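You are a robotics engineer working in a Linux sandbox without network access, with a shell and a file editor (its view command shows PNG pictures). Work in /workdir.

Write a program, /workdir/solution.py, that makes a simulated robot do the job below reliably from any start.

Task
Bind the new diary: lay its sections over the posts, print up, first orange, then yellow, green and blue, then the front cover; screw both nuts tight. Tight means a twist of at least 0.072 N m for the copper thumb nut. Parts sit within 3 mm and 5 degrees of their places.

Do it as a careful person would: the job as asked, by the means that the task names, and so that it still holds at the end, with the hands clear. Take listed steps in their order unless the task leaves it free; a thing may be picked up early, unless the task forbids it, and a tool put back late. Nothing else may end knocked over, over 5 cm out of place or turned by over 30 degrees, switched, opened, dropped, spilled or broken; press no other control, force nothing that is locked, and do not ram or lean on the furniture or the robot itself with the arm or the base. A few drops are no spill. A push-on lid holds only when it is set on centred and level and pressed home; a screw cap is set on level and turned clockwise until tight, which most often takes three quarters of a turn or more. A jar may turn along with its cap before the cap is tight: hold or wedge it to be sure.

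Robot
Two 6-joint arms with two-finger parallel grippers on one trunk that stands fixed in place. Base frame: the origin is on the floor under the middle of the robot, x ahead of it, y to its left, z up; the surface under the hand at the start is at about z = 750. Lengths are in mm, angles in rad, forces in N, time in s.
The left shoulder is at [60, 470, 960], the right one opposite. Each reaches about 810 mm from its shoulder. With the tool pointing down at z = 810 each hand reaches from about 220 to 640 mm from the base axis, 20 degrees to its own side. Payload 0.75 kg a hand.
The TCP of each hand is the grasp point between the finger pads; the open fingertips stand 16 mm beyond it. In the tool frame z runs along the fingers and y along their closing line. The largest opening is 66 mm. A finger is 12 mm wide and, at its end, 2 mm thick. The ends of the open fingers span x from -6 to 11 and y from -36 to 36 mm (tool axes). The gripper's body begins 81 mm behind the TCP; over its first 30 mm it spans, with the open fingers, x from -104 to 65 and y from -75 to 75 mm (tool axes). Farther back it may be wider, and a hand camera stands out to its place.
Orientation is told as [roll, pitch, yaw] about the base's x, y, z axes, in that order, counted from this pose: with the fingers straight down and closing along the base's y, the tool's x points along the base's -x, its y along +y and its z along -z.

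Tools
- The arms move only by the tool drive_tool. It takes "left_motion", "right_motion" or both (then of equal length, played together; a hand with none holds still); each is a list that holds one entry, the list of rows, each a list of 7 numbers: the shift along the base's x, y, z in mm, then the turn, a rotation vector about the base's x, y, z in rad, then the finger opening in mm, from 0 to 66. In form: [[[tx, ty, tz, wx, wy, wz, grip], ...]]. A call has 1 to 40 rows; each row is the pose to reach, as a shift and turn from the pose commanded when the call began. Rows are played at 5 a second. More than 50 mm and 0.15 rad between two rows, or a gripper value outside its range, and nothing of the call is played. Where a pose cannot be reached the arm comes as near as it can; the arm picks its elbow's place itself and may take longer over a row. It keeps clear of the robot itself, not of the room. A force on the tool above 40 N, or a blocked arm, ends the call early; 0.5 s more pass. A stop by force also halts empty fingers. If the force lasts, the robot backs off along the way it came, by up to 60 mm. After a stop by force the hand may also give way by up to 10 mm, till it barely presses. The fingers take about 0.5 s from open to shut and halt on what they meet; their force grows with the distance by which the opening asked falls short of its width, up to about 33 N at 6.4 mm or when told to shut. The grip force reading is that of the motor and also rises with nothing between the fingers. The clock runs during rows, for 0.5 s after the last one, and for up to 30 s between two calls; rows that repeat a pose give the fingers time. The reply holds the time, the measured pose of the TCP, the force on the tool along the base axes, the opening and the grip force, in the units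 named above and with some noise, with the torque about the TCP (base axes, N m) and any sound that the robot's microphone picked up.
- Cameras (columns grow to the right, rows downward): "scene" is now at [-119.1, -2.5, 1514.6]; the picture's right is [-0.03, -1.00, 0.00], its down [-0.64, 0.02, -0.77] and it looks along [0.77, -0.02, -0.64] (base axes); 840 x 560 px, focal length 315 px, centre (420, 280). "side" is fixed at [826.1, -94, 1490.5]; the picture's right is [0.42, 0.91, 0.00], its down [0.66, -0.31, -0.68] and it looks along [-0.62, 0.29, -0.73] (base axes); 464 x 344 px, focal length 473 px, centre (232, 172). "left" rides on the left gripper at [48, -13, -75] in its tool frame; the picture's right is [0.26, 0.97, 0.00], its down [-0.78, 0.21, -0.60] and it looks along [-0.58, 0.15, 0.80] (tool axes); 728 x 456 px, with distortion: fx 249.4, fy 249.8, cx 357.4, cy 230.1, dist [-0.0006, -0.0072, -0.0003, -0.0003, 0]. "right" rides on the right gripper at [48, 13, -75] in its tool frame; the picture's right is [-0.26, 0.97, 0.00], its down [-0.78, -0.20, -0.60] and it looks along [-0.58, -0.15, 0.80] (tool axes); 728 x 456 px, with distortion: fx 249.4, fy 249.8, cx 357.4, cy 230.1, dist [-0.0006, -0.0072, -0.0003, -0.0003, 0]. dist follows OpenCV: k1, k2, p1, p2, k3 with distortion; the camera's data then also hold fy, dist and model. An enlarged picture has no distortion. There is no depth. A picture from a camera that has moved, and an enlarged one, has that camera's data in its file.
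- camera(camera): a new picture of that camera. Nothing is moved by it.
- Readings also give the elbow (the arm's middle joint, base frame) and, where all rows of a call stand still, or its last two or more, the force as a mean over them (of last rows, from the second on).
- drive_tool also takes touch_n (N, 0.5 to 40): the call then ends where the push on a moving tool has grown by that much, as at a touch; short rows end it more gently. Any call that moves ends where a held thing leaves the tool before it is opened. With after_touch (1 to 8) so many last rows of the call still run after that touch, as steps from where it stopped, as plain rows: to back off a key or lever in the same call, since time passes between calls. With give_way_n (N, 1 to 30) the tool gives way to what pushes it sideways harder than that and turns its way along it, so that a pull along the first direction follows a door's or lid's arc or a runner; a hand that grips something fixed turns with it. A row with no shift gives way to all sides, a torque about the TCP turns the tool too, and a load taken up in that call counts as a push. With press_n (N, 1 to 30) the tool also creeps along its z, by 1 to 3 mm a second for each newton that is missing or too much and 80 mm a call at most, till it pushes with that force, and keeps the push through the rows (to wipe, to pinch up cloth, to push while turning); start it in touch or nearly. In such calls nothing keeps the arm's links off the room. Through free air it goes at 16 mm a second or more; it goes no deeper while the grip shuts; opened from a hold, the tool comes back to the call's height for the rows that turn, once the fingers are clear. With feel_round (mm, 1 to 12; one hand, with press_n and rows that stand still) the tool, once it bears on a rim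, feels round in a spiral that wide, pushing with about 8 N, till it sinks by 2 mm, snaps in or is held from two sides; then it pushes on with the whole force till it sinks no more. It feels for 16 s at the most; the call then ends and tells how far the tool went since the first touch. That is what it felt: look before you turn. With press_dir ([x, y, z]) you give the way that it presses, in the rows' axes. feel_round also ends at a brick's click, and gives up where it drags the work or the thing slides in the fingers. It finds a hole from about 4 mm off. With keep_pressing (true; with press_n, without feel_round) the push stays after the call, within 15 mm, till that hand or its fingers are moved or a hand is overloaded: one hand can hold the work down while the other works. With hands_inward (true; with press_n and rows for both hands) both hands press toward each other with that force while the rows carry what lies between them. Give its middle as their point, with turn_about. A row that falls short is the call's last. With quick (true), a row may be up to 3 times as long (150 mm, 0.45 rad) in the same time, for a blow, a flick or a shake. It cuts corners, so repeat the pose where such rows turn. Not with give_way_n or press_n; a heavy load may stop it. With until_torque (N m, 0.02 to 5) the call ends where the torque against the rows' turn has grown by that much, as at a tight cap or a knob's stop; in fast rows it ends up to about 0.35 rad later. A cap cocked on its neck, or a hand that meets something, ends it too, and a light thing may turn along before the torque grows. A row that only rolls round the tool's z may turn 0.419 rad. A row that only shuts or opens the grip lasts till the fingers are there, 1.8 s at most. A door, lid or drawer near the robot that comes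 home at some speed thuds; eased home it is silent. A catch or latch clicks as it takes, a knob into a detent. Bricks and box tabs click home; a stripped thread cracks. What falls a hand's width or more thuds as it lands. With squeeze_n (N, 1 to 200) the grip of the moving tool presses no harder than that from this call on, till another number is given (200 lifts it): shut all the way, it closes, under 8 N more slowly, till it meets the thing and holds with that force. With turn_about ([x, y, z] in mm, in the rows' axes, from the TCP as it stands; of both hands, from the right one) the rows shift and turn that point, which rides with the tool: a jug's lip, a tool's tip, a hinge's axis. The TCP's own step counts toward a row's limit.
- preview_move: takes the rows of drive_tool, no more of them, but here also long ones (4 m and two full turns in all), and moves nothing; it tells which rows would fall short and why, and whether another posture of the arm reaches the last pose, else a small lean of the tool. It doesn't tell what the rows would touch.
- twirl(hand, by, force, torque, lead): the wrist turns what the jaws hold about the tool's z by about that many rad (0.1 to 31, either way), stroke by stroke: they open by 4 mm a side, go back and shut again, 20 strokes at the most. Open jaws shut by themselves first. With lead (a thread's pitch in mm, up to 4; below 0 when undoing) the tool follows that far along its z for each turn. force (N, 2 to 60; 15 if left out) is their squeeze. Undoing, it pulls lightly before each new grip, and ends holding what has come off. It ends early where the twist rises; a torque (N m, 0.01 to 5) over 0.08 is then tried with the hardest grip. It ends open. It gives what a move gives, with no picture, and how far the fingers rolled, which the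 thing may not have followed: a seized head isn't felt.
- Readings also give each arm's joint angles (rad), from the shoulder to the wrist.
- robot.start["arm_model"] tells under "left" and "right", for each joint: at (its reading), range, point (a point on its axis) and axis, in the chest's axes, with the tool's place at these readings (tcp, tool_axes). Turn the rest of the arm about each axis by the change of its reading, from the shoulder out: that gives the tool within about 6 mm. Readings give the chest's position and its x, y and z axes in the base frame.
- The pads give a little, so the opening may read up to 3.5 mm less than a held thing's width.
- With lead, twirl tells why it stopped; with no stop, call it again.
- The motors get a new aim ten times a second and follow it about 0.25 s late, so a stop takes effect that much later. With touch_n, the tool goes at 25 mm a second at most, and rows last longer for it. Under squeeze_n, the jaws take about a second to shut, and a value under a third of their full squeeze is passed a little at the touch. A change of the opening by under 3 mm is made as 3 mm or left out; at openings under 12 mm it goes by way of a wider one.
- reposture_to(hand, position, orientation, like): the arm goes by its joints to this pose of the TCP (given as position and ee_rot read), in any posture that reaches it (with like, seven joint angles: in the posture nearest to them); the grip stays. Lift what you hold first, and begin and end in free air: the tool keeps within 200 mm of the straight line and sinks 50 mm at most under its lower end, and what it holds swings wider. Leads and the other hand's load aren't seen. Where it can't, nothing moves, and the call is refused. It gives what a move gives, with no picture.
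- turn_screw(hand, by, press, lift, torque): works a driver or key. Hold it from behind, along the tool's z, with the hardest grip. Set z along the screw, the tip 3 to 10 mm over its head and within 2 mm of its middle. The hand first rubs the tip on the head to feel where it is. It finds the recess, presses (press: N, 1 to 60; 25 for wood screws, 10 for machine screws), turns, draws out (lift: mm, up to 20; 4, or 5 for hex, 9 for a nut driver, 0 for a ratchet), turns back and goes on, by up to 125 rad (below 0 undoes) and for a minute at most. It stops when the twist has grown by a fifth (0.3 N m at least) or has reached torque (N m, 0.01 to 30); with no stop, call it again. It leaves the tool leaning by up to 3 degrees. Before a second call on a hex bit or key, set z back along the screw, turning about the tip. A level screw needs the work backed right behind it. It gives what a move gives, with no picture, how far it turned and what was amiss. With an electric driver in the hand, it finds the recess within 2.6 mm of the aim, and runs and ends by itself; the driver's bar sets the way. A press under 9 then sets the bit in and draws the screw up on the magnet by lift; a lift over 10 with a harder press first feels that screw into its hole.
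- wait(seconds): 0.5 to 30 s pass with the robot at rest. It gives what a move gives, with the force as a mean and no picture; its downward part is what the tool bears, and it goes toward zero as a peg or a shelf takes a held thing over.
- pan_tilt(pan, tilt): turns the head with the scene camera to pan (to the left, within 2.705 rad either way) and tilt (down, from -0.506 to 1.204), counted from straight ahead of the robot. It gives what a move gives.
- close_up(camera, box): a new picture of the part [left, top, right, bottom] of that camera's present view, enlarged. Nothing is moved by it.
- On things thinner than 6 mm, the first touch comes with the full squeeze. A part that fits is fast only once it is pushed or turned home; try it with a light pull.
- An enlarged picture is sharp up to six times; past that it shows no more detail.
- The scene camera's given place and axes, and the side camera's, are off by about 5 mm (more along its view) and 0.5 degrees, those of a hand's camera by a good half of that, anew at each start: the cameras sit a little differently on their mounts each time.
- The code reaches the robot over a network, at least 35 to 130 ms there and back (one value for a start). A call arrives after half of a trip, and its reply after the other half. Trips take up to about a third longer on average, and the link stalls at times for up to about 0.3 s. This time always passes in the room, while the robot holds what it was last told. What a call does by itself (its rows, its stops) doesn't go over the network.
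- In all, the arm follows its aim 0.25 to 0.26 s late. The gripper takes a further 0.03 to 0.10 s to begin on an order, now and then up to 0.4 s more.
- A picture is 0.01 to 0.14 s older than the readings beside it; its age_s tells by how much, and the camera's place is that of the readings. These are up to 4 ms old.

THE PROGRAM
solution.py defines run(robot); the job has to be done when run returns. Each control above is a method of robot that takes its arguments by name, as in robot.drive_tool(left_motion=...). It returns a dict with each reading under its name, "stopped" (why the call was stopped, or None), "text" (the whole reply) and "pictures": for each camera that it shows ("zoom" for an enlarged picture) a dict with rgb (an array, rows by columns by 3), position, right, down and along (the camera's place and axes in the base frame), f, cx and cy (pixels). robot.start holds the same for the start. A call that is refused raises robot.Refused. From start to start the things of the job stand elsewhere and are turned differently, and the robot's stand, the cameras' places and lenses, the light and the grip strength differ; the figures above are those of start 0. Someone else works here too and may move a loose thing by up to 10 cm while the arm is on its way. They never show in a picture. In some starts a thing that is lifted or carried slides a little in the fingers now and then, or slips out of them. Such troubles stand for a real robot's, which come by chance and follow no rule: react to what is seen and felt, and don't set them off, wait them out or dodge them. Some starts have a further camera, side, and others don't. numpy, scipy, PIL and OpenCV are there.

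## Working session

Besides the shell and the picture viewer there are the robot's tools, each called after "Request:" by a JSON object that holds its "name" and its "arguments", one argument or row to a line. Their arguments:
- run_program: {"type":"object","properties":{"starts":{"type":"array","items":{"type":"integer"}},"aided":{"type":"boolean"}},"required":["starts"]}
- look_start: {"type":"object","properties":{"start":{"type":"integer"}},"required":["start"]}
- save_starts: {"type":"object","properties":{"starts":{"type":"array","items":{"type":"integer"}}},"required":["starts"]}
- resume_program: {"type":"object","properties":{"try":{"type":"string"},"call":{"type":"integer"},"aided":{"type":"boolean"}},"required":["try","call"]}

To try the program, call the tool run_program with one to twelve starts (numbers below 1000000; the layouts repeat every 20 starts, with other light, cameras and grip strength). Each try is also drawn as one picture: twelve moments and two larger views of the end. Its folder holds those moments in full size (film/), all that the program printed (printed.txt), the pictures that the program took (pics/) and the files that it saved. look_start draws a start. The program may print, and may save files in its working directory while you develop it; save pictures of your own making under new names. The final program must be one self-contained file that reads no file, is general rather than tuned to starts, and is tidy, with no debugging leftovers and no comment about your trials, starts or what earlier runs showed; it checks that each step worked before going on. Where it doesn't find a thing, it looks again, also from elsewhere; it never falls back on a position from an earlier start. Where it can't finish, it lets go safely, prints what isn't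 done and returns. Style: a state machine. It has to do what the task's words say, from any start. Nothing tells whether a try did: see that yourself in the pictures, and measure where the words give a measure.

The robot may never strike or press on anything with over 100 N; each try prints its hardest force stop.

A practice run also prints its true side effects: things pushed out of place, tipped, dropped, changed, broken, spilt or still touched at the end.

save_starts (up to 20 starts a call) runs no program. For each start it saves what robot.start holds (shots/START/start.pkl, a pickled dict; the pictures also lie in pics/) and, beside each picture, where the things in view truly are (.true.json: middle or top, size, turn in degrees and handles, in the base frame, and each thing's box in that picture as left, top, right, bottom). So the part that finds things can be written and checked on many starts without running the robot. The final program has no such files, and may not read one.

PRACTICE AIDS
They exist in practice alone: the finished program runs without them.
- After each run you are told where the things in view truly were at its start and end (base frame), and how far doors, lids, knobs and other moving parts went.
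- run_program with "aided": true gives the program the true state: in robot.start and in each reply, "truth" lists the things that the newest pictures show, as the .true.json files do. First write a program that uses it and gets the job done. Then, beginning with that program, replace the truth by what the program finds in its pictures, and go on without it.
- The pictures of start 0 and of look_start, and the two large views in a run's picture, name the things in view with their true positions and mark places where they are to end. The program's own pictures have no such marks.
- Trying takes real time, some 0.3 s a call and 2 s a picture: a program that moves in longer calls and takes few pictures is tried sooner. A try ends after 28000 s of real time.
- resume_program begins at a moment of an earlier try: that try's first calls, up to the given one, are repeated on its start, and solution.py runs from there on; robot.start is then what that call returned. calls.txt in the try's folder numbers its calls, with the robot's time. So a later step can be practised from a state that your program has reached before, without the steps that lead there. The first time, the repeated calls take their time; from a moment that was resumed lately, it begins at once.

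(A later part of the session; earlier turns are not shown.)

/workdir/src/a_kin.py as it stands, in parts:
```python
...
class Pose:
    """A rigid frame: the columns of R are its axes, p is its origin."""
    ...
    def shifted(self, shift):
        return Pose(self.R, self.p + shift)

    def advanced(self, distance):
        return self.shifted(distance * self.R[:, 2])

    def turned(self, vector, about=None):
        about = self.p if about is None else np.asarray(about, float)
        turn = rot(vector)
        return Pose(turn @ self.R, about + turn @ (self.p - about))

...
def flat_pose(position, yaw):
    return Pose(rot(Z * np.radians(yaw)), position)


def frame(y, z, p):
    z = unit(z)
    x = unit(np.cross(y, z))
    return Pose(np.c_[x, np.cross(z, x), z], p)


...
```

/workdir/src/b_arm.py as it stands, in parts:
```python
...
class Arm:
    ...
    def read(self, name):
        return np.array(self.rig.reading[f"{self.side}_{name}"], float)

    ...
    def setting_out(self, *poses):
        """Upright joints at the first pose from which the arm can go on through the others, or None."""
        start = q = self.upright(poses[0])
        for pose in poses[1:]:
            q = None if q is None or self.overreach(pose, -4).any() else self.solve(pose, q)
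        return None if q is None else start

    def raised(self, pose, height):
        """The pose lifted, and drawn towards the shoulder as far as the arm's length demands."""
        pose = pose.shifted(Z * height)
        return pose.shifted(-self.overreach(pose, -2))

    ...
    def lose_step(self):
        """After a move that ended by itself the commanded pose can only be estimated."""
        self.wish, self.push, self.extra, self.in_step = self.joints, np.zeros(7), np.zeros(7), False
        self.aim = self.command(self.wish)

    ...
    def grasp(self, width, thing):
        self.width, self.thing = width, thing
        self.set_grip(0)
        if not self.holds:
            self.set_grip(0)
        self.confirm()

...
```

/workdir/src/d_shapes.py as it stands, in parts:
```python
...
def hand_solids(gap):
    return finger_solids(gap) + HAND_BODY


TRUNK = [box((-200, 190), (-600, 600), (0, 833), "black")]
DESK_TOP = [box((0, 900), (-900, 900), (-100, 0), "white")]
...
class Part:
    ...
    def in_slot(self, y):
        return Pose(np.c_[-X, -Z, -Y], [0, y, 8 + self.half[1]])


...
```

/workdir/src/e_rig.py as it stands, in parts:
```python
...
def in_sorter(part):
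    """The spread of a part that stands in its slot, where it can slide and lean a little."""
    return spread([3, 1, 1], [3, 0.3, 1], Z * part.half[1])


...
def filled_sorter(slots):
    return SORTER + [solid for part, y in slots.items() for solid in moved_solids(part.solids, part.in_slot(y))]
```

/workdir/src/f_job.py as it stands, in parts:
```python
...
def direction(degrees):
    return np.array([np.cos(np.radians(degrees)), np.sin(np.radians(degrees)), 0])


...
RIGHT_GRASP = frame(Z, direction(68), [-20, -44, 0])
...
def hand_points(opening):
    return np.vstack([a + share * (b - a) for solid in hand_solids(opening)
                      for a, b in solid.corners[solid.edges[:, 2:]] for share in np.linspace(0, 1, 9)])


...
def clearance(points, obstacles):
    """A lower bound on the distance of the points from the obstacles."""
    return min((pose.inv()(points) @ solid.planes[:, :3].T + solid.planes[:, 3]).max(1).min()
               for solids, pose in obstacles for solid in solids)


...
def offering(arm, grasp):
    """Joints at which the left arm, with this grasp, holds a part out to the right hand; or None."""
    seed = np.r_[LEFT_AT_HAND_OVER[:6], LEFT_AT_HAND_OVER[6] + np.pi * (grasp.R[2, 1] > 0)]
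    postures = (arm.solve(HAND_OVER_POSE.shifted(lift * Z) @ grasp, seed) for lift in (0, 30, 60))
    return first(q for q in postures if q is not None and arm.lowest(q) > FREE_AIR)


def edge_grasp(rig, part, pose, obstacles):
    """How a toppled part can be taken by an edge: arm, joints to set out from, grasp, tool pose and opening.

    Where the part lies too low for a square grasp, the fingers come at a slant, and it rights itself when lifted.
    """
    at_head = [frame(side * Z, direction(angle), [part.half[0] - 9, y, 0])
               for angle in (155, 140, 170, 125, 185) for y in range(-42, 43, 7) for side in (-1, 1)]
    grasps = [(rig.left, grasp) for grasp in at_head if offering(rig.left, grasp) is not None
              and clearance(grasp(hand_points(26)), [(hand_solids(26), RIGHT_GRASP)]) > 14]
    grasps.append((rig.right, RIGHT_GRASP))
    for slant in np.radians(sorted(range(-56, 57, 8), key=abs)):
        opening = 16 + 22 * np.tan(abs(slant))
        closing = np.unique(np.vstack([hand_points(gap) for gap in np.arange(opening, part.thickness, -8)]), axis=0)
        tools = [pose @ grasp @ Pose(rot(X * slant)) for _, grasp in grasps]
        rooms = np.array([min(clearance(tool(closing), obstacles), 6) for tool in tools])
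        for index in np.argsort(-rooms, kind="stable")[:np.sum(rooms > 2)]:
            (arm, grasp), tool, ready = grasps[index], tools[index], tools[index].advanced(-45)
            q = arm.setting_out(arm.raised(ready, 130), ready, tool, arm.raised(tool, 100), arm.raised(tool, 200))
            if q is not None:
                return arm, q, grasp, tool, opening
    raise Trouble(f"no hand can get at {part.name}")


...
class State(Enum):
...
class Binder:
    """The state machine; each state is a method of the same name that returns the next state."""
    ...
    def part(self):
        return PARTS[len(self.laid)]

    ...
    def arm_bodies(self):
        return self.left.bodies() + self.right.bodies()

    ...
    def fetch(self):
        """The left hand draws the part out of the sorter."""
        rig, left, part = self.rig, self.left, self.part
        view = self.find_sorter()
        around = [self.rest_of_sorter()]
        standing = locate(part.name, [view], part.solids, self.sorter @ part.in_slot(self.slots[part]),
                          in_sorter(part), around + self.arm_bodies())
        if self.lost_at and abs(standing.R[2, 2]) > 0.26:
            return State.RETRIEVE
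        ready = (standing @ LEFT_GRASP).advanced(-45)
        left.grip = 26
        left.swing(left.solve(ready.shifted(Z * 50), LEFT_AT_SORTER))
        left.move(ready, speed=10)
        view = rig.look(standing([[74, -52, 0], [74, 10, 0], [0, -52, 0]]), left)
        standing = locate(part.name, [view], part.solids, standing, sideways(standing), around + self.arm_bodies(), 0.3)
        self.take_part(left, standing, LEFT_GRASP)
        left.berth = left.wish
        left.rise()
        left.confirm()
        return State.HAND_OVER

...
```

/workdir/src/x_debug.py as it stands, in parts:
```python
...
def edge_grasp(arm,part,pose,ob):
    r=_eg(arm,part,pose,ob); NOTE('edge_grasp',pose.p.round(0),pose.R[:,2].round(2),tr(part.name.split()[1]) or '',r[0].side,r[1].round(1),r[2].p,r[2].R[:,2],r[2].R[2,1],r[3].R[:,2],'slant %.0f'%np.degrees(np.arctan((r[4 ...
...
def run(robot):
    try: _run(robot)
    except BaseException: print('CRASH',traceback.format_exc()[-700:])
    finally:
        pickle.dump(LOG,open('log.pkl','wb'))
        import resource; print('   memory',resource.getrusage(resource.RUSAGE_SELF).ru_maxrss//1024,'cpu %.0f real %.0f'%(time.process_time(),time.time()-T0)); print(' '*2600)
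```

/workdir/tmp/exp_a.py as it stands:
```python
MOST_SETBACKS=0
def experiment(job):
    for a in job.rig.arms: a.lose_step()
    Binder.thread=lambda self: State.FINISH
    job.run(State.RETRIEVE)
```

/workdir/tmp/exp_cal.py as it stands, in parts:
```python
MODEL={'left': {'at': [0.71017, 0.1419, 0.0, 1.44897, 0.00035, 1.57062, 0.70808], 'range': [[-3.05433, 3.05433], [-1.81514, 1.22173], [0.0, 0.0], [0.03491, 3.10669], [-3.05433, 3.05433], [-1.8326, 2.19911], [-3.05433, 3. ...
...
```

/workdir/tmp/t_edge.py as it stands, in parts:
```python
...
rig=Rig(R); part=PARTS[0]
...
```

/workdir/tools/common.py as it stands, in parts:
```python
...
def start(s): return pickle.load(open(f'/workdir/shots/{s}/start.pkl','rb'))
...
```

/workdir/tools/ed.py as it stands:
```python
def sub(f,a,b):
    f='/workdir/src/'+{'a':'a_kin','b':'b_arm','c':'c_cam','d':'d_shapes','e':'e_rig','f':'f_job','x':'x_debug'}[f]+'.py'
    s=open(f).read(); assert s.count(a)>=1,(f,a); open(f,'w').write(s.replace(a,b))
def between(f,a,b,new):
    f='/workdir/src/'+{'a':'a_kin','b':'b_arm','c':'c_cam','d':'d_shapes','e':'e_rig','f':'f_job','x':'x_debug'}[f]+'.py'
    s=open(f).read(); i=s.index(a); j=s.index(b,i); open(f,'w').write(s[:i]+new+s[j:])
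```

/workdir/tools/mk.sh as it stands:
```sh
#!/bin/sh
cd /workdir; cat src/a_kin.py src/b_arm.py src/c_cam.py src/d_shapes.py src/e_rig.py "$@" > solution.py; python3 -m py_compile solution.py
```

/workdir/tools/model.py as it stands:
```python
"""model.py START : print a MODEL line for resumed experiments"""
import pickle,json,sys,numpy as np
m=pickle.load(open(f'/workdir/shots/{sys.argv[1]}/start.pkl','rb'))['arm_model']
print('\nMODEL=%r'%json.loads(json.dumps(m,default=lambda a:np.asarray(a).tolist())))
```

Request:
{"name": "resume_program", "arguments": {
  "try": "069_start1026",
  "call": 61
}}

```text
start 1026: the program ran to its end; ended at 155 s after 0 calls; force stops 0; side effects: none; picture: runs/074_start1026/film.png
truly, at the start (base frame, mm): orange diary section middle [420.0, 137.0, 810.0], turned -97.0 degrees; yellow diary section middle [434.0, 250.0, 810.0], turned -97.0 degrees; green diary section middle [416.0, 99.0, 810.0], turned -97.0 degrees; blue diary section middle [429.0, 212.0, 810.0], turned -97.0 degrees; front cover middle [425.0, 175.0, 812.0], turned 83.0 degrees; copper thumb nut middle [429.0, 3.0, 755.0], turned -152.0 degrees; copper thumb nut middle [382.0, 34.0, 755.0], turned 89.0 degrees; letter sorter middle [425.0, 175.0, 770.0], turned -97.0 degrees; back cover middle [455.0, -97.0, 816.0], turned -90.0 degrees; binding cradle middle [455.0, -96.0, 776.0], turned -90.0 degrees; red travel brush middle [427.0, 448.0, 811.0], turned -90.0 degrees; blue travel brush middle [483.0, 448.0, 811.0], turned -90.0 degrees; brush holder middle [455.0, 448.0, 753.0], turned -90.0 degrees; ink pad lid middle [634.0, 200.0, 765.0], turned to -0.0 degrees (shut 0.0, open 175.0); ink pad middle [635.0,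 200.0, 756.0], turned -90.0 degrees; rubber stamp middle [660.0, 90.0, 781.0], turned -59.0 degrees
truly, at the end (base frame, mm): orange diary section middle [345.0, 145.0, 809.0], turned 180.0 degrees; yellow diary section middle [434.0, 250.0, 810.0], turned 164.0 degrees; green diary section middle [416.0, 99.0, 810.0], turned 164.0 degrees; blue diary section middle [429.0, 212.0, 810.0], turned 164.0 degrees; front cover middle [425.0, 175.0, 812.0], turned 163.0 degrees; copper thumb nut middle [429.0, 3.0, 755.0], turned -152.0 degrees; copper thumb nut middle [382.0, 34.0, 755.0], turned 89.0 degrees; red travel brush middle [427.0, 448.0, 811.0], turned -90.0 degrees; blue travel brush middle [483.0, 448.0, 811.0], turned -90.0 degrees; brush holder middle [455.0, 448.0, 753.0], turned -90.0 degrees; mixing dish middle [435.0, 553.0, 748.0], turned -90.0 degrees; letter sorter middle [425.0, 175.0, 770.0], turned -97.0 degrees; water pot lid middle [570.0, 438.0, 745.0], turned -90.0 degrees; steel water pot middle [570.0, 513.0, 757.0], turned -90.0 degrees; pencil middle [605.0, -370.0, 754.0], turned -87.0 degrees
truly, parts that move: ink pad lid turns from 0 (shut) to 175 (open) degrees: -0 at the start, -0 to -0 on the way, -0 at the end
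```

```bash
cd /workdir; grep -v "tell_slots\|__init__" runs/074_start1026/printed.txt | cut -c1-230 | head -50
```

```text
== [62] finish t=155
Not done: the orange section is not on the posts; the yellow section is not on the posts; the green section is not on the posts; the blue section is not on the posts; the front cover is not on the posts; the near nut is not on its
   memory 100 cpu 0 real 1
                                                                                                                                                                                                                                      
```

```bash
cd /workdir; sed -i 's/MOST_SETBACKS=0/MOST_SETBACKS=1/' tmp/exp_a.py; tools/mk.sh src/f_job.py src/x_debug.py tmp/snap.py tmp/exp_a.py
```

```text
(no output)
```

Request:
{"name": "resume_program", "arguments": {
  "try": "069_start1026",
  "call": 61
}}

```text
start 1026: the program ran to its end; ended at 180 s after 5 calls; force stops 0; side effects: none; picture: runs/075_start1026/film.png
truly, at the start (base frame, mm): orange diary section middle [420.0, 137.0, 810.0], turned -97.0 degrees; yellow diary section middle [434.0, 250.0, 810.0], turned -97.0 degrees; green diary section middle [416.0, 99.0, 810.0], turned -97.0 degrees; blue diary section middle [429.0, 212.0, 810.0], turned -97.0 degrees; front cover middle [425.0, 175.0, 812.0], turned 83.0 degrees; copper thumb nut middle [429.0, 3.0, 755.0], turned -152.0 degrees; copper thumb nut middle [382.0, 34.0, 755.0], turned 89.0 degrees; letter sorter middle [425.0, 175.0, 770.0], turned -97.0 degrees; back cover middle [455.0, -97.0, 816.0], turned -90.0 degrees; binding cradle middle [455.0, -96.0, 776.0], turned -90.0 degrees; red travel brush middle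 [427.0, 448.0, 811.0], turned -90.0 degrees; blue travel brush middle [483.0, 448.0, 811.0], turned -90.0 degrees; brush holder middle [455.0, 448.0, 753.0], turned -90.0 degrees; ink pad lid middle [634.0, 200.0, 765.0], turned to -0.0 degrees (shut 0.0, open 175.0); ink pad middle [635.0, 200.0, 756.0], turned -90.0 degrees; rubber stamp middle [660.0, 90.0, 781.0], turned -59.0 degrees
truly, at the end (base frame, mm): orange diary section middle [345.0, 145.0, 809.0], turned 180.0 degrees; yellow diary section middle [434.0, 250.0, 810.0], turned 164.0 degrees; green diary section middle [416.0, 99.0, 810.0], turned 164.0 degrees; blue diary section middle [429.0, 212.0, 810.0], turned 164.0 degrees; front cover middle [425.0, 175.0, 812.0], turned 163.0 degrees; copper thumb nut middle [429.0, 3.0, 755.0], turned -152.0 degrees; copper thumb nut middle [382.0, 34.0, 755.0], turned 89.0 degrees; red travel brush middle [427.0, 448.0, 811.0], turned -90.0 degrees; blue travel brush middle [483.0, 448.0, 811.0], turned -90.0 degrees; brush holder middle [455.0, 448.0, 753.0], turned -90.0 degrees; mixing dish middle [435.0, 553.0, 748.0], turned -90.0 degrees; letter sorter middle [425.0, 175.0, 770.0], turned -97.0 degrees; water pot lid middle [570.0, 438.0, 745.0], turned -90.0 degrees; steel water pot middle [570.0, 513.0, 757.0], turned -90.0 degrees; pencil middle [605.0, -370.0, 754.0], turned -87.0 degrees
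truly, parts that move: ink pad lid turns from 0 (shut) to 175 (open) degrees: -0 at the start, -0 to -0 on the way, -0 at the end
```

```bash
cd /workdir; grep -v "tell_slots\|__init__" runs/075_start1026/printed.txt | cut -c1-230 | head -50
```

```text
== [62] retrieve t=155
   fit0 fallen_part [66] q0.99 n170 d [-2.8 -0.7  2.3] [1.2 2.9 1.6]
   [66] fallen [345. 141. 800.] [[-0.98, 0.17, -0.12], [0.12, 0.01, -0.99], [-0.17, -0.98, -0.03]] holes 0.08 0.08 
RETRIEVE: no hand can get at the orange section
== [66] finish t=161
Not done: the orange section is not on the posts; the yellow section is not on the posts; the green section is not on the posts; the blue section is not on the posts; the front cover is not on the posts; the near nut is not on its
   memory 303 cpu 15 real 37
                                                                                                                                                                                                                                      
```

```bash
cd /workdir; cat > tmp/t_edge2.py <<'E'
exec(open('/workdir/tmp/t_edge.py').read().split("if __name__")[0])
import itertools
def grasps_for(angles,room):
    at=[(angle,y,side,frame(side*Z,direction(angle),[65,y,0])) for angle in angles for y in range(-42,43,7) for side in(-1,1)]
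    return [g for g in at if offering(rig.left,g[3]) is not None and clearance(g[3](hand_points(26)),[(hand_solids(26),RIGHT_GRASP)])>room]
G=grasps_for((155,140,170,125,185,132,118,110),6)
for a in (132,125,118,110): print(a,[(y,s,round(clearance(g(hand_points(26)),[(hand_solids(26),RIGHT_GRASP)]))) for an,y,s,g in G if an==a and y<0])
arm=rig.left
for sx,sy,yaw in((425,175,-7),(400,120,10),(450,260,0),(380,250,-15)):
  sorter=flat_pose([sx,sy,750],yaw)
  things=[(filled_sorter(slots),sorter),(TRUNK,Pose()),(DESK_TOP,Pose(None,750*Z))]
  for y,(slide,tilt) in itertools.product((-21,-38),((-76,-8),(-100,-11),(-50,0),(0,0),(50,0),(76,8))):
    pose=sorter@part.in_slot(y).shifted(slide*X).turned(Y*np.radians(tilt)).shifted(-abs(tilt)*0.5*Z)
    ok=[]
    for an,yy,s,g in G:
        tool=pose@g; ready=tool.advanced(-45)
        if clearance(tool(hand_points(16)),things)>2 and arm.setting_out(arm.raised(ready,130),ready,tool,arm.raised(tool,100),arm.raised(tool,200)) is not None: ok.append((an,yy,s))
    print(sx,sy,y,slide,len(ok),sorted({(a,s) for a,_,s in ok}))
E
timeout 550 python3 tmp/t_edge2.py
```

```text
132 [(-42, 1, 19), (-35, 1, 24), (-28, 1, 26), (-21, 1, 31), (-14, 1, 37), (-7, -1, 9), (-7, 1, 44)]
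125 [(-42, 1, 12), (-35, 1, 16), (-28, 1, 18), (-21, 1, 24), (-14, 1, 31), (-7, 1, 37)]
118 [(-35, 1, 6), (-28, 1, 13), (-21, 1, 19), (-14, 1, 26), (-7, 1, 32)]
110 [(-28, 1, 9), (-21, 1, 16), (-14, 1, 22), (-7, 1, 28)]
425 175 -21 -76 3 [(110, 1), (118, 1)]
425 175 -21 -100 1 [(110, 1)]
425 175 -21 -50 36 [(110, -1), (110, 1), (118, -1), (118, 1), (125, -1), (125, 1), (132, -1), (132, 1), (140, -1), (170, -1)]
425 175 -21 0 5 [(125, 1), (132, 1), (140, 1), (170, 1)]
425 175 -21 50 0 []
425 175 -21 76 0 []
425 175 -38 -76 3 [(110, 1), (118, 1)]
425 175 -38 -100 1 [(110, 1)]
425 175 -38 -50 32 [(110, -1), (110, 1), (118, -1), (118, 1), (125, -1), (125, 1), (132, -1), (132, 1), (140, -1), (170, -1)]
425 175 -38 0 46 [(110, 1), (118, 1), (125, 1), (132, -1), (132, 1), (140, -1), (140, 1), (155, -1), (170, -1), (170, 1)]
425 175 -38 50 9 [(110, 1), (118, 1), (125, 1), (132, 1)]
425 175 -38 76 19 [(110, 1), (118, 1), (125, 1), (132, 1), (140, -1), (140, 1)]
400 120 -21 -76 3 [(110, 1), (118, 1)]
400 120 -21 -100 1 [(110, 1)]
400 120 -21 -50 22 [(110, -1), (110, 1), (118, 1), (125, 1), (132, 1), (140, -1)]
400 120 -21 0 4 [(125, 1), (132, 1), (140, 1)]
400 120 -21 50 0 []
400 120 -21 76 0 []
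400 120 -38 -76 3 [(110, 1), (118, 1)]
400 120 -38 -100 1 [(110, 1)]
400 120 -38 -50 24 [(110, -1), (110, 1), (118, -1), (118, 1), (125, 1), (132, 1), (140, -1)]
400 120 -38 0 41 [(110, 1), (118, 1), (125, 1), (132, -1), (132, 1), (140, -1), (140, 1), (155, -1), (170, -1)]
400 120 -38 50 9 [(110, 1), (118, 1), (125, 1), (132, 1)]
400 120 -38 76 19 [(110, 1), (118, 1), (125, 1), (132, 1), (140, -1), (140, 1)]
450 260 -21 -76 8 [(110, 1), (118, -1), (118, 1), (125, -1), (132, -1)]
450 260 -21 -100 1 [(110, 1)]
450 260 -21 -50 64 [(110, -1), (110, 1), (118, -1), (118, 1), (125, -1), (125, 1), (132, -1), (132, 1), (140, -1), (140, 1), (155, -1)]
450 260 -21 0 7 [(125, 1), (132, 1), (140, 1), (155, 1), (170, 1)]
450 260 -21 50 0 []
450 260 -21 76 0 []
450 260 -38 -76 8 [(110, 1), (118, -1), (118, 1), (125, -1), (132, -1)]
450 260 -38 -100 1 [(110, 1)]
450 260 -38 -50 67 [(110, -1), (110, 1), (118, -1), (118, 1), (125, -1), (125, 1), (132, -1), (132, 1), (140, -1), (140, 1), (155, -1), (170, -1)]
450 260 -38 0 57 [(110, 1), (118, 1), (125, 1), (132, -1), (132, 1), (140, -1), (140, 1), (155, -1), (155, 1), (170, -1), (170, 1)]
450 260 -38 50 9 [(110, 1), (118, 1), (125, 1), (132, 1)]
450 260 -38 76 19 [(110, 1), (118, 1), (125, 1), (132, 1), (140, -1), (140, 1)]
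380 250 -21 -76 3 [(110, 1), (118, 1)]
380 250 -21 -100 0 []
380 250 -21 -50 20 [(110, 1), (118, 1), (125, 1), (132, 1), (140, -1)]
380 250 -21 0 2 [(125, 1), (132, 1)]
380 250 -21 50 0 []
380 250 -21 76 0 []
380 250 -38 -76 3 [(110, 1), (118, 1)]
380 250 -38 -100 0 []
380 250 -38 -50 20 [(110, 1), (118, 1), (125, 1), (132, 1), (140, -1)]
380 250 -38 0 21 [(110, 1), (118, 1), (125, 1), (132, -1), (132, 1), (140, -1)]
380 250 -38 50 9 [(110, 1), (118, 1), (125, 1), (132, 1)]
380 250 -38 76 19 [(110, 1), (118, 1), (125, 1), (132, 1), (140, -1), (140, 1)]
```

```bash
cd /workdir; PYTHONPATH=tools python3 - <<'E'
from ed import *
sub('f','''               for angle in (155, 140, 170, 125, 185) for y''','''               for angle in (155, 140, 170, 125, 185, 117, 109) for y''')
sub('f','''[(hand_solids(26), RIGHT_GRASP)]) > 14]''','''[(hand_solids(26), RIGHT_GRASP)]) > 11]''')
sub('f','''                          in_sorter(part), around + self.arm_bodies())
        if self.lost_at''','''                          in_sorter(part), around + self.arm_bodies(), 0.7 if self.lost_at else 0.4)
        if self.lost_at''')
E
cat > tmp/exp_a.py <<'E'
MOST_SETBACKS=4
def experiment(job):
    for a in job.rig.arms: a.lose_step()
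    choose=Binder.choose
    Binder.choose=lambda self: State.FINISH if self.laid else choose(self)
    job.run(State.FETCH)
E
tools/mk.sh src/f_job.py src/x_debug.py tmp/snap.py tmp/exp_a.py
```

```text
(no output)
```

Request:
{"name": "resume_program", "arguments": {
  "try": "069_start1026",
  "call": 61
}}

```text
start 1026: the program ran to its end; ended at 238 s after 22 calls; force stops 0; side effects: none; picture: runs/076_start1026/film.png
truly, at the start (base frame, mm): orange diary section middle [420.0, 137.0, 810.0], turned -97.0 degrees; yellow diary section middle [434.0, 250.0, 810.0], turned -97.0 degrees; green diary section middle [416.0, 99.0, 810.0], turned -97.0 degrees; blue diary section middle [429.0, 212.0, 810.0], turned -97.0 degrees; front cover middle [425.0, 175.0, 812.0], turned 83.0 degrees; copper thumb nut middle [429.0, 3.0, 755.0], turned -152.0 degrees; copper thumb nut middle [382.0, 34.0, 755.0], turned 89.0 degrees; letter sorter middle [425.0, 175.0, 770.0], turned -97.0 degrees; back cover middle [455.0, -97.0, 816.0], turned -90.0 degrees; binding cradle middle [455.0, -96.0, 776.0], turned -90.0 degrees; red travel brush middle [427.0, 448.0, 811.0], turned -90.0 degrees; blue travel brush middle [483.0, 448.0, 811.0], turned -90.0 degrees; brush holder middle [455.0, 448.0, 753.0], turned -90.0 degrees; ink pad lid middle [634.0, 200.0, 765.0], turned to -0.0 degrees (shut 0.0, open 175.0); ink pad middle [635.0, 200.0, 756.0], turned -90.0 degrees; rubber stamp middle [660.0, 90.0, 781.0], turned -59.0 degrees
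truly, at the end (base frame, mm): orange diary section middle [345.0, 145.0, 809.0], turned 180.0 degrees; yellow diary section middle [434.0, 250.0, 810.0], turned 164.0 degrees; green diary section middle [416.0, 99.0, 810.0], turned 164.0 degrees; blue diary section middle [429.0, 212.0, 810.0], turned 164.0 degrees; front cover middle [425.0, 175.0, 812.0], turned 163.0 degrees; copper thumb nut middle [429.0, 3.0, 755.0], turned -152.0 degrees; copper thumb nut middle [382.0, 34.0, 755.0], turned 89.0 degrees; red travel brush middle [427.0, 448.0, 811.0], turned -90.0 degrees; blue travel brush middle [483.0, 448.0, 811.0], turned -90.0 degrees; brush holder middle [455.0, 448.0, 753.0], turned -90.0 degrees; mixing dish middle [435.0, 553.0, 748.0], turned -90.0 degrees; letter sorter middle [425.0, 175.0, 770.0], turned -97.0 degrees; water pot lid middle [570.0, 438.0, 745.0], turned -90.0 degrees; steel water pot middle [570.0, 513.0, 757.0], turned -90.0 degrees; pencil middle [605.0, -370.0, 754.0], turned -87.0 degrees
truly, parts that move: ink pad lid turns from 0 (shut) to 175 (open) degrees: -0 at the start, -0 to -0 on the way, -0 at the end
```

```bash
cd /workdir; grep -v "tell_slots\|__init__\|find_sorter\|find_cradle" runs/076_start1026/printed.txt | cut -c1-200 | head -50
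```

```text
== [62] fetch t=155
   fit5 fetch [64] q0.11 n23 d [-4.3  0.3 -0.3] [-0.1 -0.1 -0.3]
   fit6 fetch [64] q0.29 n62 d [-1.6  2.9  0.3] [ 0.9 -0.1  3.2]
FETCH: the orange section is not where it was expected
== [64] recover t=155
   [67] cradle [ 453.4 -100.8  803.2] -0.3 
== [67] retrieve t=164
   fit10 fallen_part [71] q0.96 n166 d [-1.9 -1.1  1.8] [1.4 2.6 1.9]
   [71] fallen [345. 141. 798.] [[-0.98, 0.16, -0.12], [0.12, 0.01, -0.99], [-0.16, -0.99, -0.03]] holes 0.04 0.04 
RETRIEVE: no hand can get at the orange section
== [71] recover t=172
   [75] cradle [ 453.4 -100.8  803.2] -0.3 
== [75] choose t=197
== [75] fetch t=197
   fit19 fetch [77] q0.10 n22 d [-3.9  0.3 -0.3] [-0.1 -0.1 -0.3]
   fit20 fetch [77] q0.29 n61 d [-1.6  2.8  0.3] [ 0.9 -0.1  3.2]
FETCH: the orange section is not where it was expected
== [77] recover t=197
   [80] cradle [ 453.4 -100.8  803.2] -0.3 
== [80] retrieve t=208
   fit24 fallen_part [83] q0.98 n171 d [-2.7 -0.7  2. ] [1.2 3.  2. ]
   [83] fallen [345. 141. 800.] [[-0.98, 0.17, -0.12], [0.12, 0.0, -0.99], [-0.17, -0.98, -0.03]] holes 0.04 0.02 
RETRIEVE: no hand can get at the orange section
== [83] finish t=214
Not done: the orange section is not on the posts; the yellow section is not on the posts; the green section is not on the posts; the blue section is not on the posts; the front cover is not on the pos
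   memory 352 cpu 57 real 137
                                                                                                                                                                                                        
```

```bash
cd /workdir; cat > tmp/t_edge3.py <<'E'
exec(open('/workdir/tmp/t_edge.py').read().split("if __name__")[0])
pose=Pose(Rotation.from_matrix([[-0.98, 0.17, -0.12], [0.12, 0.0, -0.99], [-0.17, -0.98, -0.03]]).as_matrix(),[345,141,800])
arm=rig.left
for angle in (140,125,117,109,100):
  for y in (-42,-28,-21,-14):
    out=[]
    for side in (-1,1):
        g=frame(side*Z,direction(angle),[65,y,0]); tool=pose@g; ready=tool.advanced(-45)
        out.append((offering(arm,g) is not None,round(clearance(g(hand_points(26)),[(hand_solids(26),RIGHT_GRASP)])),[round(clearance(tool(hand_points(16)),[t])) for t in things],
          arm.setting_out(arm.raised(ready,130),ready,tool,arm.raised(tool,100),arm.raised(tool,200)) is not None))
    print(angle,y,out)
print(tool.p)
E
python3 tmp/t_edge3.py; grep -n "TRUNK" src/*.py
```

```text
140 -42 [(True, 19, [54, 143, -19, 55], True), (True, 28, [50, 143, -46, 31], True)]
140 -28 [(True, 14, [52, 143, -28, 42], True), (True, 37, [48, 143, -55, 17], True)]
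140 -21 [(True, 11, [51, 143, -31, 35], True), (True, 41, [47, 143, -59, 10], True)]
140 -14 [(True, 15, [50, 143, -33, 28], True), (True, 47, [45, 143, -63, 3], True)]
125 -42 [(True, -15, [57, 138, -4, 60], True), (True, 12, [51, 131, -19, 64], True)]
125 -28 [(True, -9, [54, 136, -12, 46], True), (True, 18, [48, 129, -33, 50], True)]
125 -21 [(True, -6, [53, 135, -15, 40], True), (True, 24, [47, 128, -40, 43], True)]
125 -14 [(True, -2, [52, 134, -19, 33], True), (True, 31, [46, 126, -44, 36], True)]
117 -42 [(True, -18, [58, 128, 9, 60], True), (True, 3, [51, 122, -1, 65], True)]
117 -28 [(True, -18, [56, 125, -5, 46], True), (True, 12, [49, 119, -14, 51], True)]
117 -21 [(True, -15, [55, 124, -8, 39], True), (True, 19, [48, 118, -21, 44], True)]
117 -14 [(True, -13, [51, 123, -11, 32], True), (True, 25, [47, 117, -28, 37], True)]
109 -42 [(True, -19, [60, 119, 22, 60], True), (True, -4, [50, 113, 18, 64], True)]
109 -28 [(True, -22, [52, 116, 8, 46], True), (True, 9, [42, 107, 4, 50], True)]
109 -21 [(True, -18, [49, 115, 1, 39], True), (True, 15, [40, 106, -3, 43], True)]
109 -14 [(True, -24, [43, 114, -3, 32], True), (True, 22, [39, 105, -10, 36], True)]
100 -42 [(True, -22, [56, 110, 35, 60], True), (True, -5, [43, 110, 38, 63], True)]
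100 -28 [(True, -18, [45, 103, 22, 47], True), (True, 8, [32, 100, 24, 49], True)]
100 -21 [(True, -19, [41, 102, 15, 40], True), (True, 10, [27, 101, 17, 43], True)]
100 -14 [(True, -24, [34, 102, 8, 33], True), (True, 10, [26, 101, 10, 36], True)]
[279.03 148.85 802.77]
src/d_shapes.py:38:TRUNK = [box((-200, 190), (-600, 600), (0, 833), "black")]
src/f_job.py:408:        things += [(TRUNK, Pose()), (DESK_TOP, Pose(None, self.table * Z))]
src/f_job.py:554:        return [(book, self.cradle), ([Solid(corners_of(SORTER), "wood")], self.sorter), (TRUNK, Pose()),
```

View /workdir/start0/pics/000_side.png

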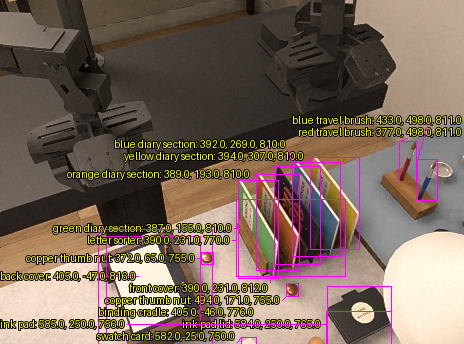

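```bash
cd /workdir; PYTHONPATH=tools python3 - <<'E'
from ed import *
between('f','''    at_head = [frame(''','''    grasps.append((rig.right''','''    at_head = [frame(side * Z, direction(angle), [part.half[0] - 9, y, 0])
               for angle in (155, 140, 170, 125, 185, 112, 100) for y in range(-42, 43, 7) for side in (-1, 1)]
    apart = {grasp: min(clearance(grasp(hand_points(26)), [(hand_solids(26), RIGHT_GRASP)]), 15) for grasp in at_head
             if clearance(grasp(hand_points(26)), [(part.solids, Pose())]) > 3}
    grasps = [(rig.left, grasp) for grasp in sorted(apart, key=apart.get, reverse=True)
              if apart[grasp] > 7 and offering(rig.left, grasp) is not None]
''')
E
sed -n '/^def edge_grasp/,/^# ---/p' src/f_job.py; cat > tmp/t_edge3.py <<'E'
exec(open('/workdir/tmp/t_edge.py').read().split("if __name__")[0])
for R,p in (([[-0.98, 0.17, -0.12], [0.12, 0.0, -0.99], [-0.17, -0.98, -0.03]],[345,141,800]),([[-0.99, -0.05, -0.11], [0.13, -0.44, -0.89], [-0.01, -0.9, 0.44]],[406,157,835])):
    pose=Pose(Rotation.from_matrix(R).as_matrix(),p); t=time.time()
    r=edge_grasp(rig,part,pose,things); print(r[1],r[2].p,r[2].R[:,2],r[2].R[2,1],r[4],time.time()-t)
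E
python3 tmp/t_edge3.py; tools/mk.sh src/f_job.py src/x_debug.py tmp/snap.py tmp/exp_a.py
```

```text
def edge_grasp(rig, part, pose, obstacles):
    """How a toppled part can be taken by an edge: arm, joints to set out from, grasp, tool pose and opening.

    Where the part lies too low for a square grasp, the fingers come at a slant, and it rights itself when lifted.
    """
    at_head = [frame(side * Z, direction(angle), [part.half[0] - 9, y, 0])
               for angle in (155, 140, 170, 125, 185, 112, 100) for y in range(-42, 43, 7) for side in (-1, 1)]
    apart = {grasp: min(clearance(grasp(hand_points(26)), [(hand_solids(26), RIGHT_GRASP)]), 15) for grasp in at_head
             if clearance(grasp(hand_points(26)), [(part.solids, Pose())]) > 3}
    grasps = [(rig.left, grasp) for grasp in sorted(apart, key=apart.get, reverse=True)
              if apart[grasp] > 7 and offering(rig.left, grasp) is not None]
    grasps.append((rig.right, RIGHT_GRASP))
    for slant in np.radians(sorted(range(-56, 57, 8), key=abs)):
        opening = 16 + 22 * np.tan(abs(slant))
        closing = np.unique(np.vstack([hand_points(gap) for gap in np.arange(opening, part.thickness, -8)]), axis=0)
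        tools = [pose @ grasp @ Pose(rot(X * slant)) for _, grasp in grasps]
        rooms = np.array([min(clearance(tool(closing), obstacles), 6) for tool in tools])
        for index in np.argsort(-rooms, kind="stable")[:np.sum(rooms > 2)]:
            (arm, grasp), tool, ready = grasps[index], tools[index], tools[index].advanced(-45)
            q = arm.setting_out(arm.raised(ready, 130), ready, tool, arm.raised(tool, 100), arm.raised(tool, 200))
            if q is not None:
                return arm, q, grasp, tool, opening
    raise Trouble(f"no hand can get at {part.name}")


# ---------------------------------------------------------------- the job
[ 1.17  0.    0.    1.89 -0.35  1.11 -1.96] [ 65. -14.   0.] [-0.17  0.98  0.  ] 1.0000000000000002 16.0 1.5201306343078613
[ 1.03 -0.13  0.    2.18 -0.6   0.57  1.52] [65. 35.  0.] [-0.57  0.82  0.  ] -1.0 19.09189836345261 2.636155605316162
```

Request:
{"name": "resume_program", "arguments": {
  "try": "069_start1026",
  "call": 61
}}

```text
start 1026: the program ran to its end; ended at 319 s after 77 calls; force stops 0; side effects: none; picture: runs/077_start1026/film.png
truly, at the start (base frame, mm): orange diary section middle [420.0, 137.0, 810.0], turned -97.0 degrees; yellow diary section middle [434.0, 250.0, 810.0], turned -97.0 degrees; green diary section middle [416.0, 99.0, 810.0], turned -97.0 degrees; blue diary section middle [429.0, 212.0, 810.0], turned -97.0 degrees; front cover middle [425.0, 175.0, 812.0], turned 83.0 degrees; copper thumb nut middle [429.0, 3.0, 755.0], turned -152.0 degrees; copper thumb nut middle [382.0, 34.0, 755.0], turned 89.0 degrees; letter sorter middle [425.0, 175.0, 770.0], turned -97.0 degrees; back cover middle [455.0, -97.0, 816.0], turned -90.0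 degrees; binding cradle middle [455.0, -96.0, 776.0], turned -90.0 degrees; red travel brush middle [427.0, 448.0, 811.0], turned -90.0 degrees; blue travel brush middle [483.0, 448.0, 811.0], turned -90.0 degrees; brush holder middle [455.0, 448.0, 753.0], turned -90.0 degrees; ink pad lid middle [634.0, 200.0, 765.0], turned to -0.0 degrees (shut 0.0, open 175.0); ink pad middle [635.0, 200.0, 756.0], turned -90.0 degrees; rubber stamp middle [660.0, 90.0, 781.0], turned -59.0 degrees
truly, at the end (base frame, mm): orange diary section middle [454.0, -96.0, 805.0], turned -90.0 degrees; yellow diary section middle [434.0, 250.0, 810.0], turned 82.0 degrees; green diary section middle [416.0, 99.0, 810.0], turned 83.0 degrees; blue diary section middle [429.0, 212.0, 810.0], turned 82.0 degrees; front cover middle [425.0, 174.0, 812.0], turned 83.0 degrees; copper thumb nut middle [429.0, 3.0, 755.0], turned -152.0 degrees; copper thumb nut middle [382.0, 34.0, 755.0], turned 89.0 degrees; red travel brush middle [427.0, 448.0, 811.0], turned -90.0 degrees; blue travel brush middle [483.0, 448.0, 811.0], turned -90.0 degrees; brush holder middle [455.0, 448.0, 753.0], turned -90.0 degrees; mixing dish middle [435.0, 553.0, 748.0], turned -90.0 degrees; letter sorter middle [425.0, 174.0, 770.0], turned -97.0 degrees; water pot lid middle [570.0, 438.0, 745.0], turned -90.0 degrees; steel water pot middle [570.0, 513.0, 757.0], turned -90.0 degrees; pencil middle [605.0, -370.0, 754.0], turned -87.0 degrees; back cover middle [455.0, -98.0, 816.0], turned -90.0 degrees
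truly, parts that move: ink pad lid turns from 0 (shut) to 175 (open) degrees: -0 at the start, -0 to -0 on the way, -0 at the end
```

```bash
cd /workdir; grep -v "tell_slots\|__init__\|find_sorter\|find_cradle" runs/077_start1026/printed.txt | cut -c1-200 | head -50
```

```text
== [62] fetch t=155
   fit5 fetch [64] q0.11 n23 d [-4.3  0.3 -0.3] [-0.1 -0.1 -0.3]
   fit6 fetch [64] q0.29 n62 d [-1.6  2.9  0.3] [ 0.9 -0.1  3.2]
FETCH: the orange section is not where it was expected
== [64] recover t=155
   [67] cradle [ 453.4 -100.8  803.2] -0.3 
== [67] retrieve t=165
   fit10 fallen_part [71] q0.98 n169 d [-1.1 -0.8  1.8] [1.1 2.9 1.4]
   [71] fallen [345. 142. 800.] [[-0.98, 0.17, -0.12], [0.12, 0.01, -0.99], [-0.17, -0.99, -0.03]] holes 0.05 0.10 
   [71] edge_grasp [345. 142. 800.] [-0.12 -0.99 -0.03]  left [ 1.2 -0.   0.   1.9 -0.3  1.1 -2. ] [ 65. -14.   0.] [-0.17  0.98  0.  ] 1.0000000000000002 [ 0.34 -0.02 -0.94] slant 0
   [74] settle left [-1.37  0.15  0.07] calls 0 Fz 2.6
   [79] settle left [-0.57  0.03  0.21] calls 4 Fz 2.9
   [80] grasp left 4.0 30.1
== [82] hand_over t=199
   fit11 hand_over [85] q0.97 n226 d [-0.1 -4.2  8.5] [-1.3  0.1  0. ]
   fit12 hand_over [89] q0.57 n146 d [ 0.  0. -0.] [-0.  -0.1  0.1]
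   [90] settle right [0.03 0.03 1.68] calls 0 Fz 3.0
   [100] settle right [ 0.45 -1.26 -0.26] calls 9 Fz 0.0
   [101] grasp right 4.0 29.7
== [103] thread t=243
   fit13 sight_cradle [107] q0.88 n562 d [ 0.  -0.1  0. ] [ 0.1  0.  -0.1]
   fit14 sight_cradle [107] q0.88 n563 d [-0.  0.  0.] [0. 0. 0.]
   fit15 sight_cradle [109, 110] q0.84 n802 d [-0.1 -0.  -0.2] [ 0.  -0.   0.1]
   fit16 sight_cradle [109] q0.92 n470 d [ 0.1 -0.  -0.2] [-0.  -0.1 -0. ]
   fit17 sight_cradle [110] q0.75 n328 d [-0.2 -0.  -0.3] [ 0.1  0.  -0. ]
   fit18 sight_part [109, 110] q0.95 n374 d [-1.8 -1.4 -1.7] [-0.5 -0.1 -0.2]
   [110] holes [-2.8 -1.8 11.  -2.8 -1.9 10.6] [-6.2  0.3 -0.1] gap 4.0 cradle [ 453.3 -100.9  803.2] 
   [112] settle right [0.01 0.23 1.03] calls 1 Fz 2.4
   fit19 sight_cradle [113, 114] q0.83 n780 d [ 0.2 -0.  -0.4] [ 0. -0. -0.]
   fit20 sight_cradle [113] q0.88 n452 d [-0.   0.  -0.3] [ 0.  -0.1 -0. ]
   fit21 sight_cradle [114] q0.75 n323 d [-0.4  0.1 -0.3] [ 0.1 -0.  -0. ]
   fit22 sight_part [113, 114] q0.95 n386 d [ 0.2  0.2 -0.1] [-0.   0.1  0.1]
   [114] holes [0.  0.3 4.9 0.  0.6 5. ] [-5.7 -0.1  0.2] gap 4.0 cradle [ 453.5 -100.9  803.2] 
   [127] sink right [-0.29  0.63 -0.96] calls 12 Fz 3.5
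   fit23 sight_cradle [128, 129] q0.79 n731 d [-0.4 -0.1  0.3] [ 0.  -0.1  0. ]
   fit24 sight_cradle [128] q0.84 n426 d [ 0.2  0.1 -0.2] [-0.  -0.1 -0. ]
   fit25 sight_cradle [129] q0.72 n298 d [ 0.1 -0.4 -0.1] [ 0.1 -0.  -0. ]
   fit26 sight_part [128, 129] q0.93 n371 d [-0.3 -0.3 -0.1] [-0.2  0.3 -0.1]
   [129] holes [-0.2  0.4 -5.6 -0.2  0.3 -6.7] [-6.3  0.8 -0. ] gap 4.0 cradle [ 453.2 -101.   803.2] 
== [129] lower t=289
== [135] check_part t=304
   fit27 sight_cradle [136, 137] q0.82 n815 d [-0.  -0.1  0.2] [ 0.2 -0.  -0. ]
   fit28 sight_cradle [136] q0.91 n474 d [ 0.3  0.3 -0.4] [-0.  0. -0.]
   fit29 sight_cradle [137] q0.80 n374 d [ 0.1 -0.3 -0.1] [ 0.1 -0.  -0. ]
   fit30 sight_part [136, 137] q0.76 n428 d [-0.3 -1.5  0.5] [ 0.   0.1 -0. ]
   [137] holes [ -0.3  -1.4 -28.4  -0.3  -1.4 -28.6] [0.  0.1 0. ] gap 11.0 cradle [ 453.1 -101.1  803.2] 
== [137] finish t=304
Not done: the yellow section is not on the posts; the green section is not on the posts; the blue section is not on the posts; the front cover is not on the posts; the near nut is not on its post; the
   memory 345 cpu 22 real 232
                                                                                                                                                                                                        
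```

```bash
cd /workdir; python3 tools/model.py 1022 > tmp/exp_cal.py; cat >> tmp/exp_cal.py <<'E'
MOST_SETBACKS=2
def _run(robot):
    robot.start['arm_model']=MODEL; job=Binder(robot); CALLS[0]=4
    choose=Binder.choose
    Binder.choose=lambda self: State.FINISH if self.laid else choose(self)
    job.run()
E
tools/mk.sh src/f_job.py src/x_debug.py tmp/exp_cal.py
```

```text
(no output)
```

Request:
{"name": "resume_program", "arguments": {
  "try": "069_start1022",
  "call": 4
}}

```text
start 1022: the program ran to its end; ended at 249 s after 104 calls; force stops 0; side effects: none; picture: runs/078_start1022/film.png
truly, at the start (base frame, mm): orange diary section middle [391.0, 43.0, 810.0], turned -88.0 degrees; yellow diary section middle [388.0, 157.0, 810.0], turned -88.0 degrees; green diary section middle [392.0, 5.0, 810.0], turned -88.0 degrees; blue diary section middle [389.0, 119.0, 810.0], turned -88.0 degrees; front cover middle [390.0, 81.0, 812.0], turned 92.0 degrees; copper thumb nut middle [371.0, -92.0, 755.0], turned 29.0 degrees; copper thumb nut middle [328.0, -67.0, 755.0], turned -160.0 degrees; back cover middle [405.0, -197.0, 816.0], turned -90.0 degrees; binding cradle middle [405.0, -196.0, 776.0], turned -90.0 degrees; january card middle [574.0, -255.0, 750.0], turned -98.0 degrees; swatch card middle [582.0, -125.0, 750.0], turned -79.0 degrees; letter sorter middle [390.0, 81.0, 770.0], turned -88.0 degrees; red travel brush middle [377.0, 348.0, 811.0], turned -90.0 degrees; rubber stamp middle [610.0, -10.0, 781.0], turned -59.0 degrees; blue travel brush middle [433.0, 348.0, 811.0], turned -90.0 degrees; pencil middle [555.0, -470.0, 754.0], turned -87.0 degrees
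truly, at the end (base frame, mm): orange diary section middle [404.0, -196.0, 805.0], turned -90.0 degrees; yellow diary section middle [388.0, 157.0, 810.0], turned 92.0 degrees; green diary section middle [392.0, 5.0, 810.0], turned 92.0 degrees; blue diary section middle [389.0, 119.0, 810.0], turned 92.0 degrees; front cover middle [390.0, 81.0, 812.0], turned 92.0 degrees; copper thumb nut middle [371.0, -92.0, 755.0], turned 29.0 degrees; copper thumb nut middle [328.0, -67.0, 755.0], turned -160.0 degrees; red travel brush middle [377.0, 348.0, 811.0], turned -90.0 degrees; blue travel brush middle [433.0, 348.0, 811.0], turned -90.0 degrees; mixing dish middle [385.0, 453.0, 748.0], turned -90.0 degrees; brush holder middle [405.0, 348.0, 753.0], turned -90.0 degrees; back cover middle [405.0, -197.0, 816.0], turned -90.0 degrees; steel water pot middle [520.0, 413.0, 757.0], turned -90.0 degrees; binding cradle middle [405.0, -196.0, 776.0], turned -90.0 degrees; water pot lid middle [520.0, 338.0, 745.0], turned -90.0 degrees; pencil middle [555.0, -470.0, 754.0], turned -87.0 degrees
truly, parts that move: ink pad lid turns from 0 (shut) to 175 (open) degrees: -0 at the start, -0 to -0 on the way, -0 at the end; paint tin lid turns from 0 (shut) to 115 (open) degrees: -0 at the start, -0 to -0 on the way, -0 at the end
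```

```bash
cd /workdir; grep -v "tell_slots\|__init__\|find_sorter\|sight_" runs/078_start1022/printed.txt | cut -c1-200 | head -50
```

```text
== [4] survey t=9
   fit0 find_cradle [9] q0.39 n92 d [22.6 -1.4  0.1] [0.  0.  0.2]
   fit1 find_cradle [9] q0.28 n67 d [12.7  6.9  0.1] [ 0.   0.  -4.9]
   fit2 find_cradle [12] q0.21 n90 d [-1.   0.9 -0. ] [-0.  -0.  -1.8]
   fit3 find_cradle [12] q0.26 n97 d [10.2 13.  -0. ] [-0.  -0.   7.4]
   fit4 find_cradle [14] q0.85 n267 d [ 0.7 -2.8  0.6] [ 0.2 -0.1  1.2]
   fit5 find_cradle [14] q0.85 n266 d [0.6 2.2 0.7] [ 0.2 -0.  -3.8]
   [15] cradle [ 400.7 -192.8  803. ] -3.8 
== [15] calibrate t=28
   [52] adjust [ 404.08 -197.48  803.16] [0.8 1.5 1.5 1.3 2.1 3.5 1.  1.6 1.8 0.6 0.8 0.6 0.6 1.4 1.3 0.7 1.1] [[0.8, 0.5, 0.0, -0.0, -3.6, 1.8, 0.5], [0.4, -0.2, 0.0, -0.2, -1.3, 1.2, -2.3]]
== [52] choose t=128
== [52] fetch t=128
   fit72 fetch [54] q0.71 n156 d [-1.  -0.  -0.1] [-0.1 -0.  -0. ]
   fit73 fetch [57] q0.59 n86 d [ 0.  -0.8 -0.1] [0.2 0.  0. ]
   [58] settle left [ 0.42  0.58 -0.67] calls 0 Fz 2.0
   [60] settle left [ 0.02 -0.69  0.32] calls 1 Fz 2.3
   [61] grasp left 4.1 22.8
== [63] hand_over t=159
   fit74 hand_over [65] q0.83 n245 d [-0.7 -0.2 -0.6] [0.4 0.1 0.4]
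   fit75 hand_over [68] q0.65 n173 d [ 0.4  0.1 -0. ] [-0.  -0.  -0.2]
   [69] settle right [ 0.57 -0.07  0.34] calls 0 Fz 2.6
   [70] settle right [ 0.03 -0.23  0.04] calls 0 Fz 3.5
   [71] grasp right 4.1 23.0
== [73] thread t=182
   [79] holes [ 2.4  2.  14.3  2.4  1.5 12.9] [-6.1  1.  -0.3] gap 4.1 cradle [ 404.2 -197.6  803.2] 
   [80] settle right [-0.47 -0.06 -0.37] calls 0 Fz 4.6
   [82] holes [-0.3  0.5  3.9 -0.3  0.1  3.4] [-6.1  0.4 -0.2] gap 4.1 cradle [ 404.1 -197.5  803.2] 
   [96] sink right [-0.84  0.68  0.48] calls 13 Fz 3.0
   [98] holes [-0.9  0.3 -4.2 -0.9  0.4 -5.1] [-6.   0.6  0.1] gap 4.1 cradle [ 404.  -197.5  803.2] 
== [98] lower t=220
== [104] check_part t=235
   [106] holes [ -1.2  -0.8 -28.   -1.2  -0.6 -28.1] [0.2 0.1 0.2] gap 11.0 cradle [ 404.3 -197.8  803.2] 
== [106] finish t=235
Not done: the yellow section is not on the posts; the green section is not on the posts; the blue section is not on the posts; the front cover is not on the posts; the near nut is not on its post; the
   memory 326 cpu 40 real 337
                                                                                                                                                                                                        
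```

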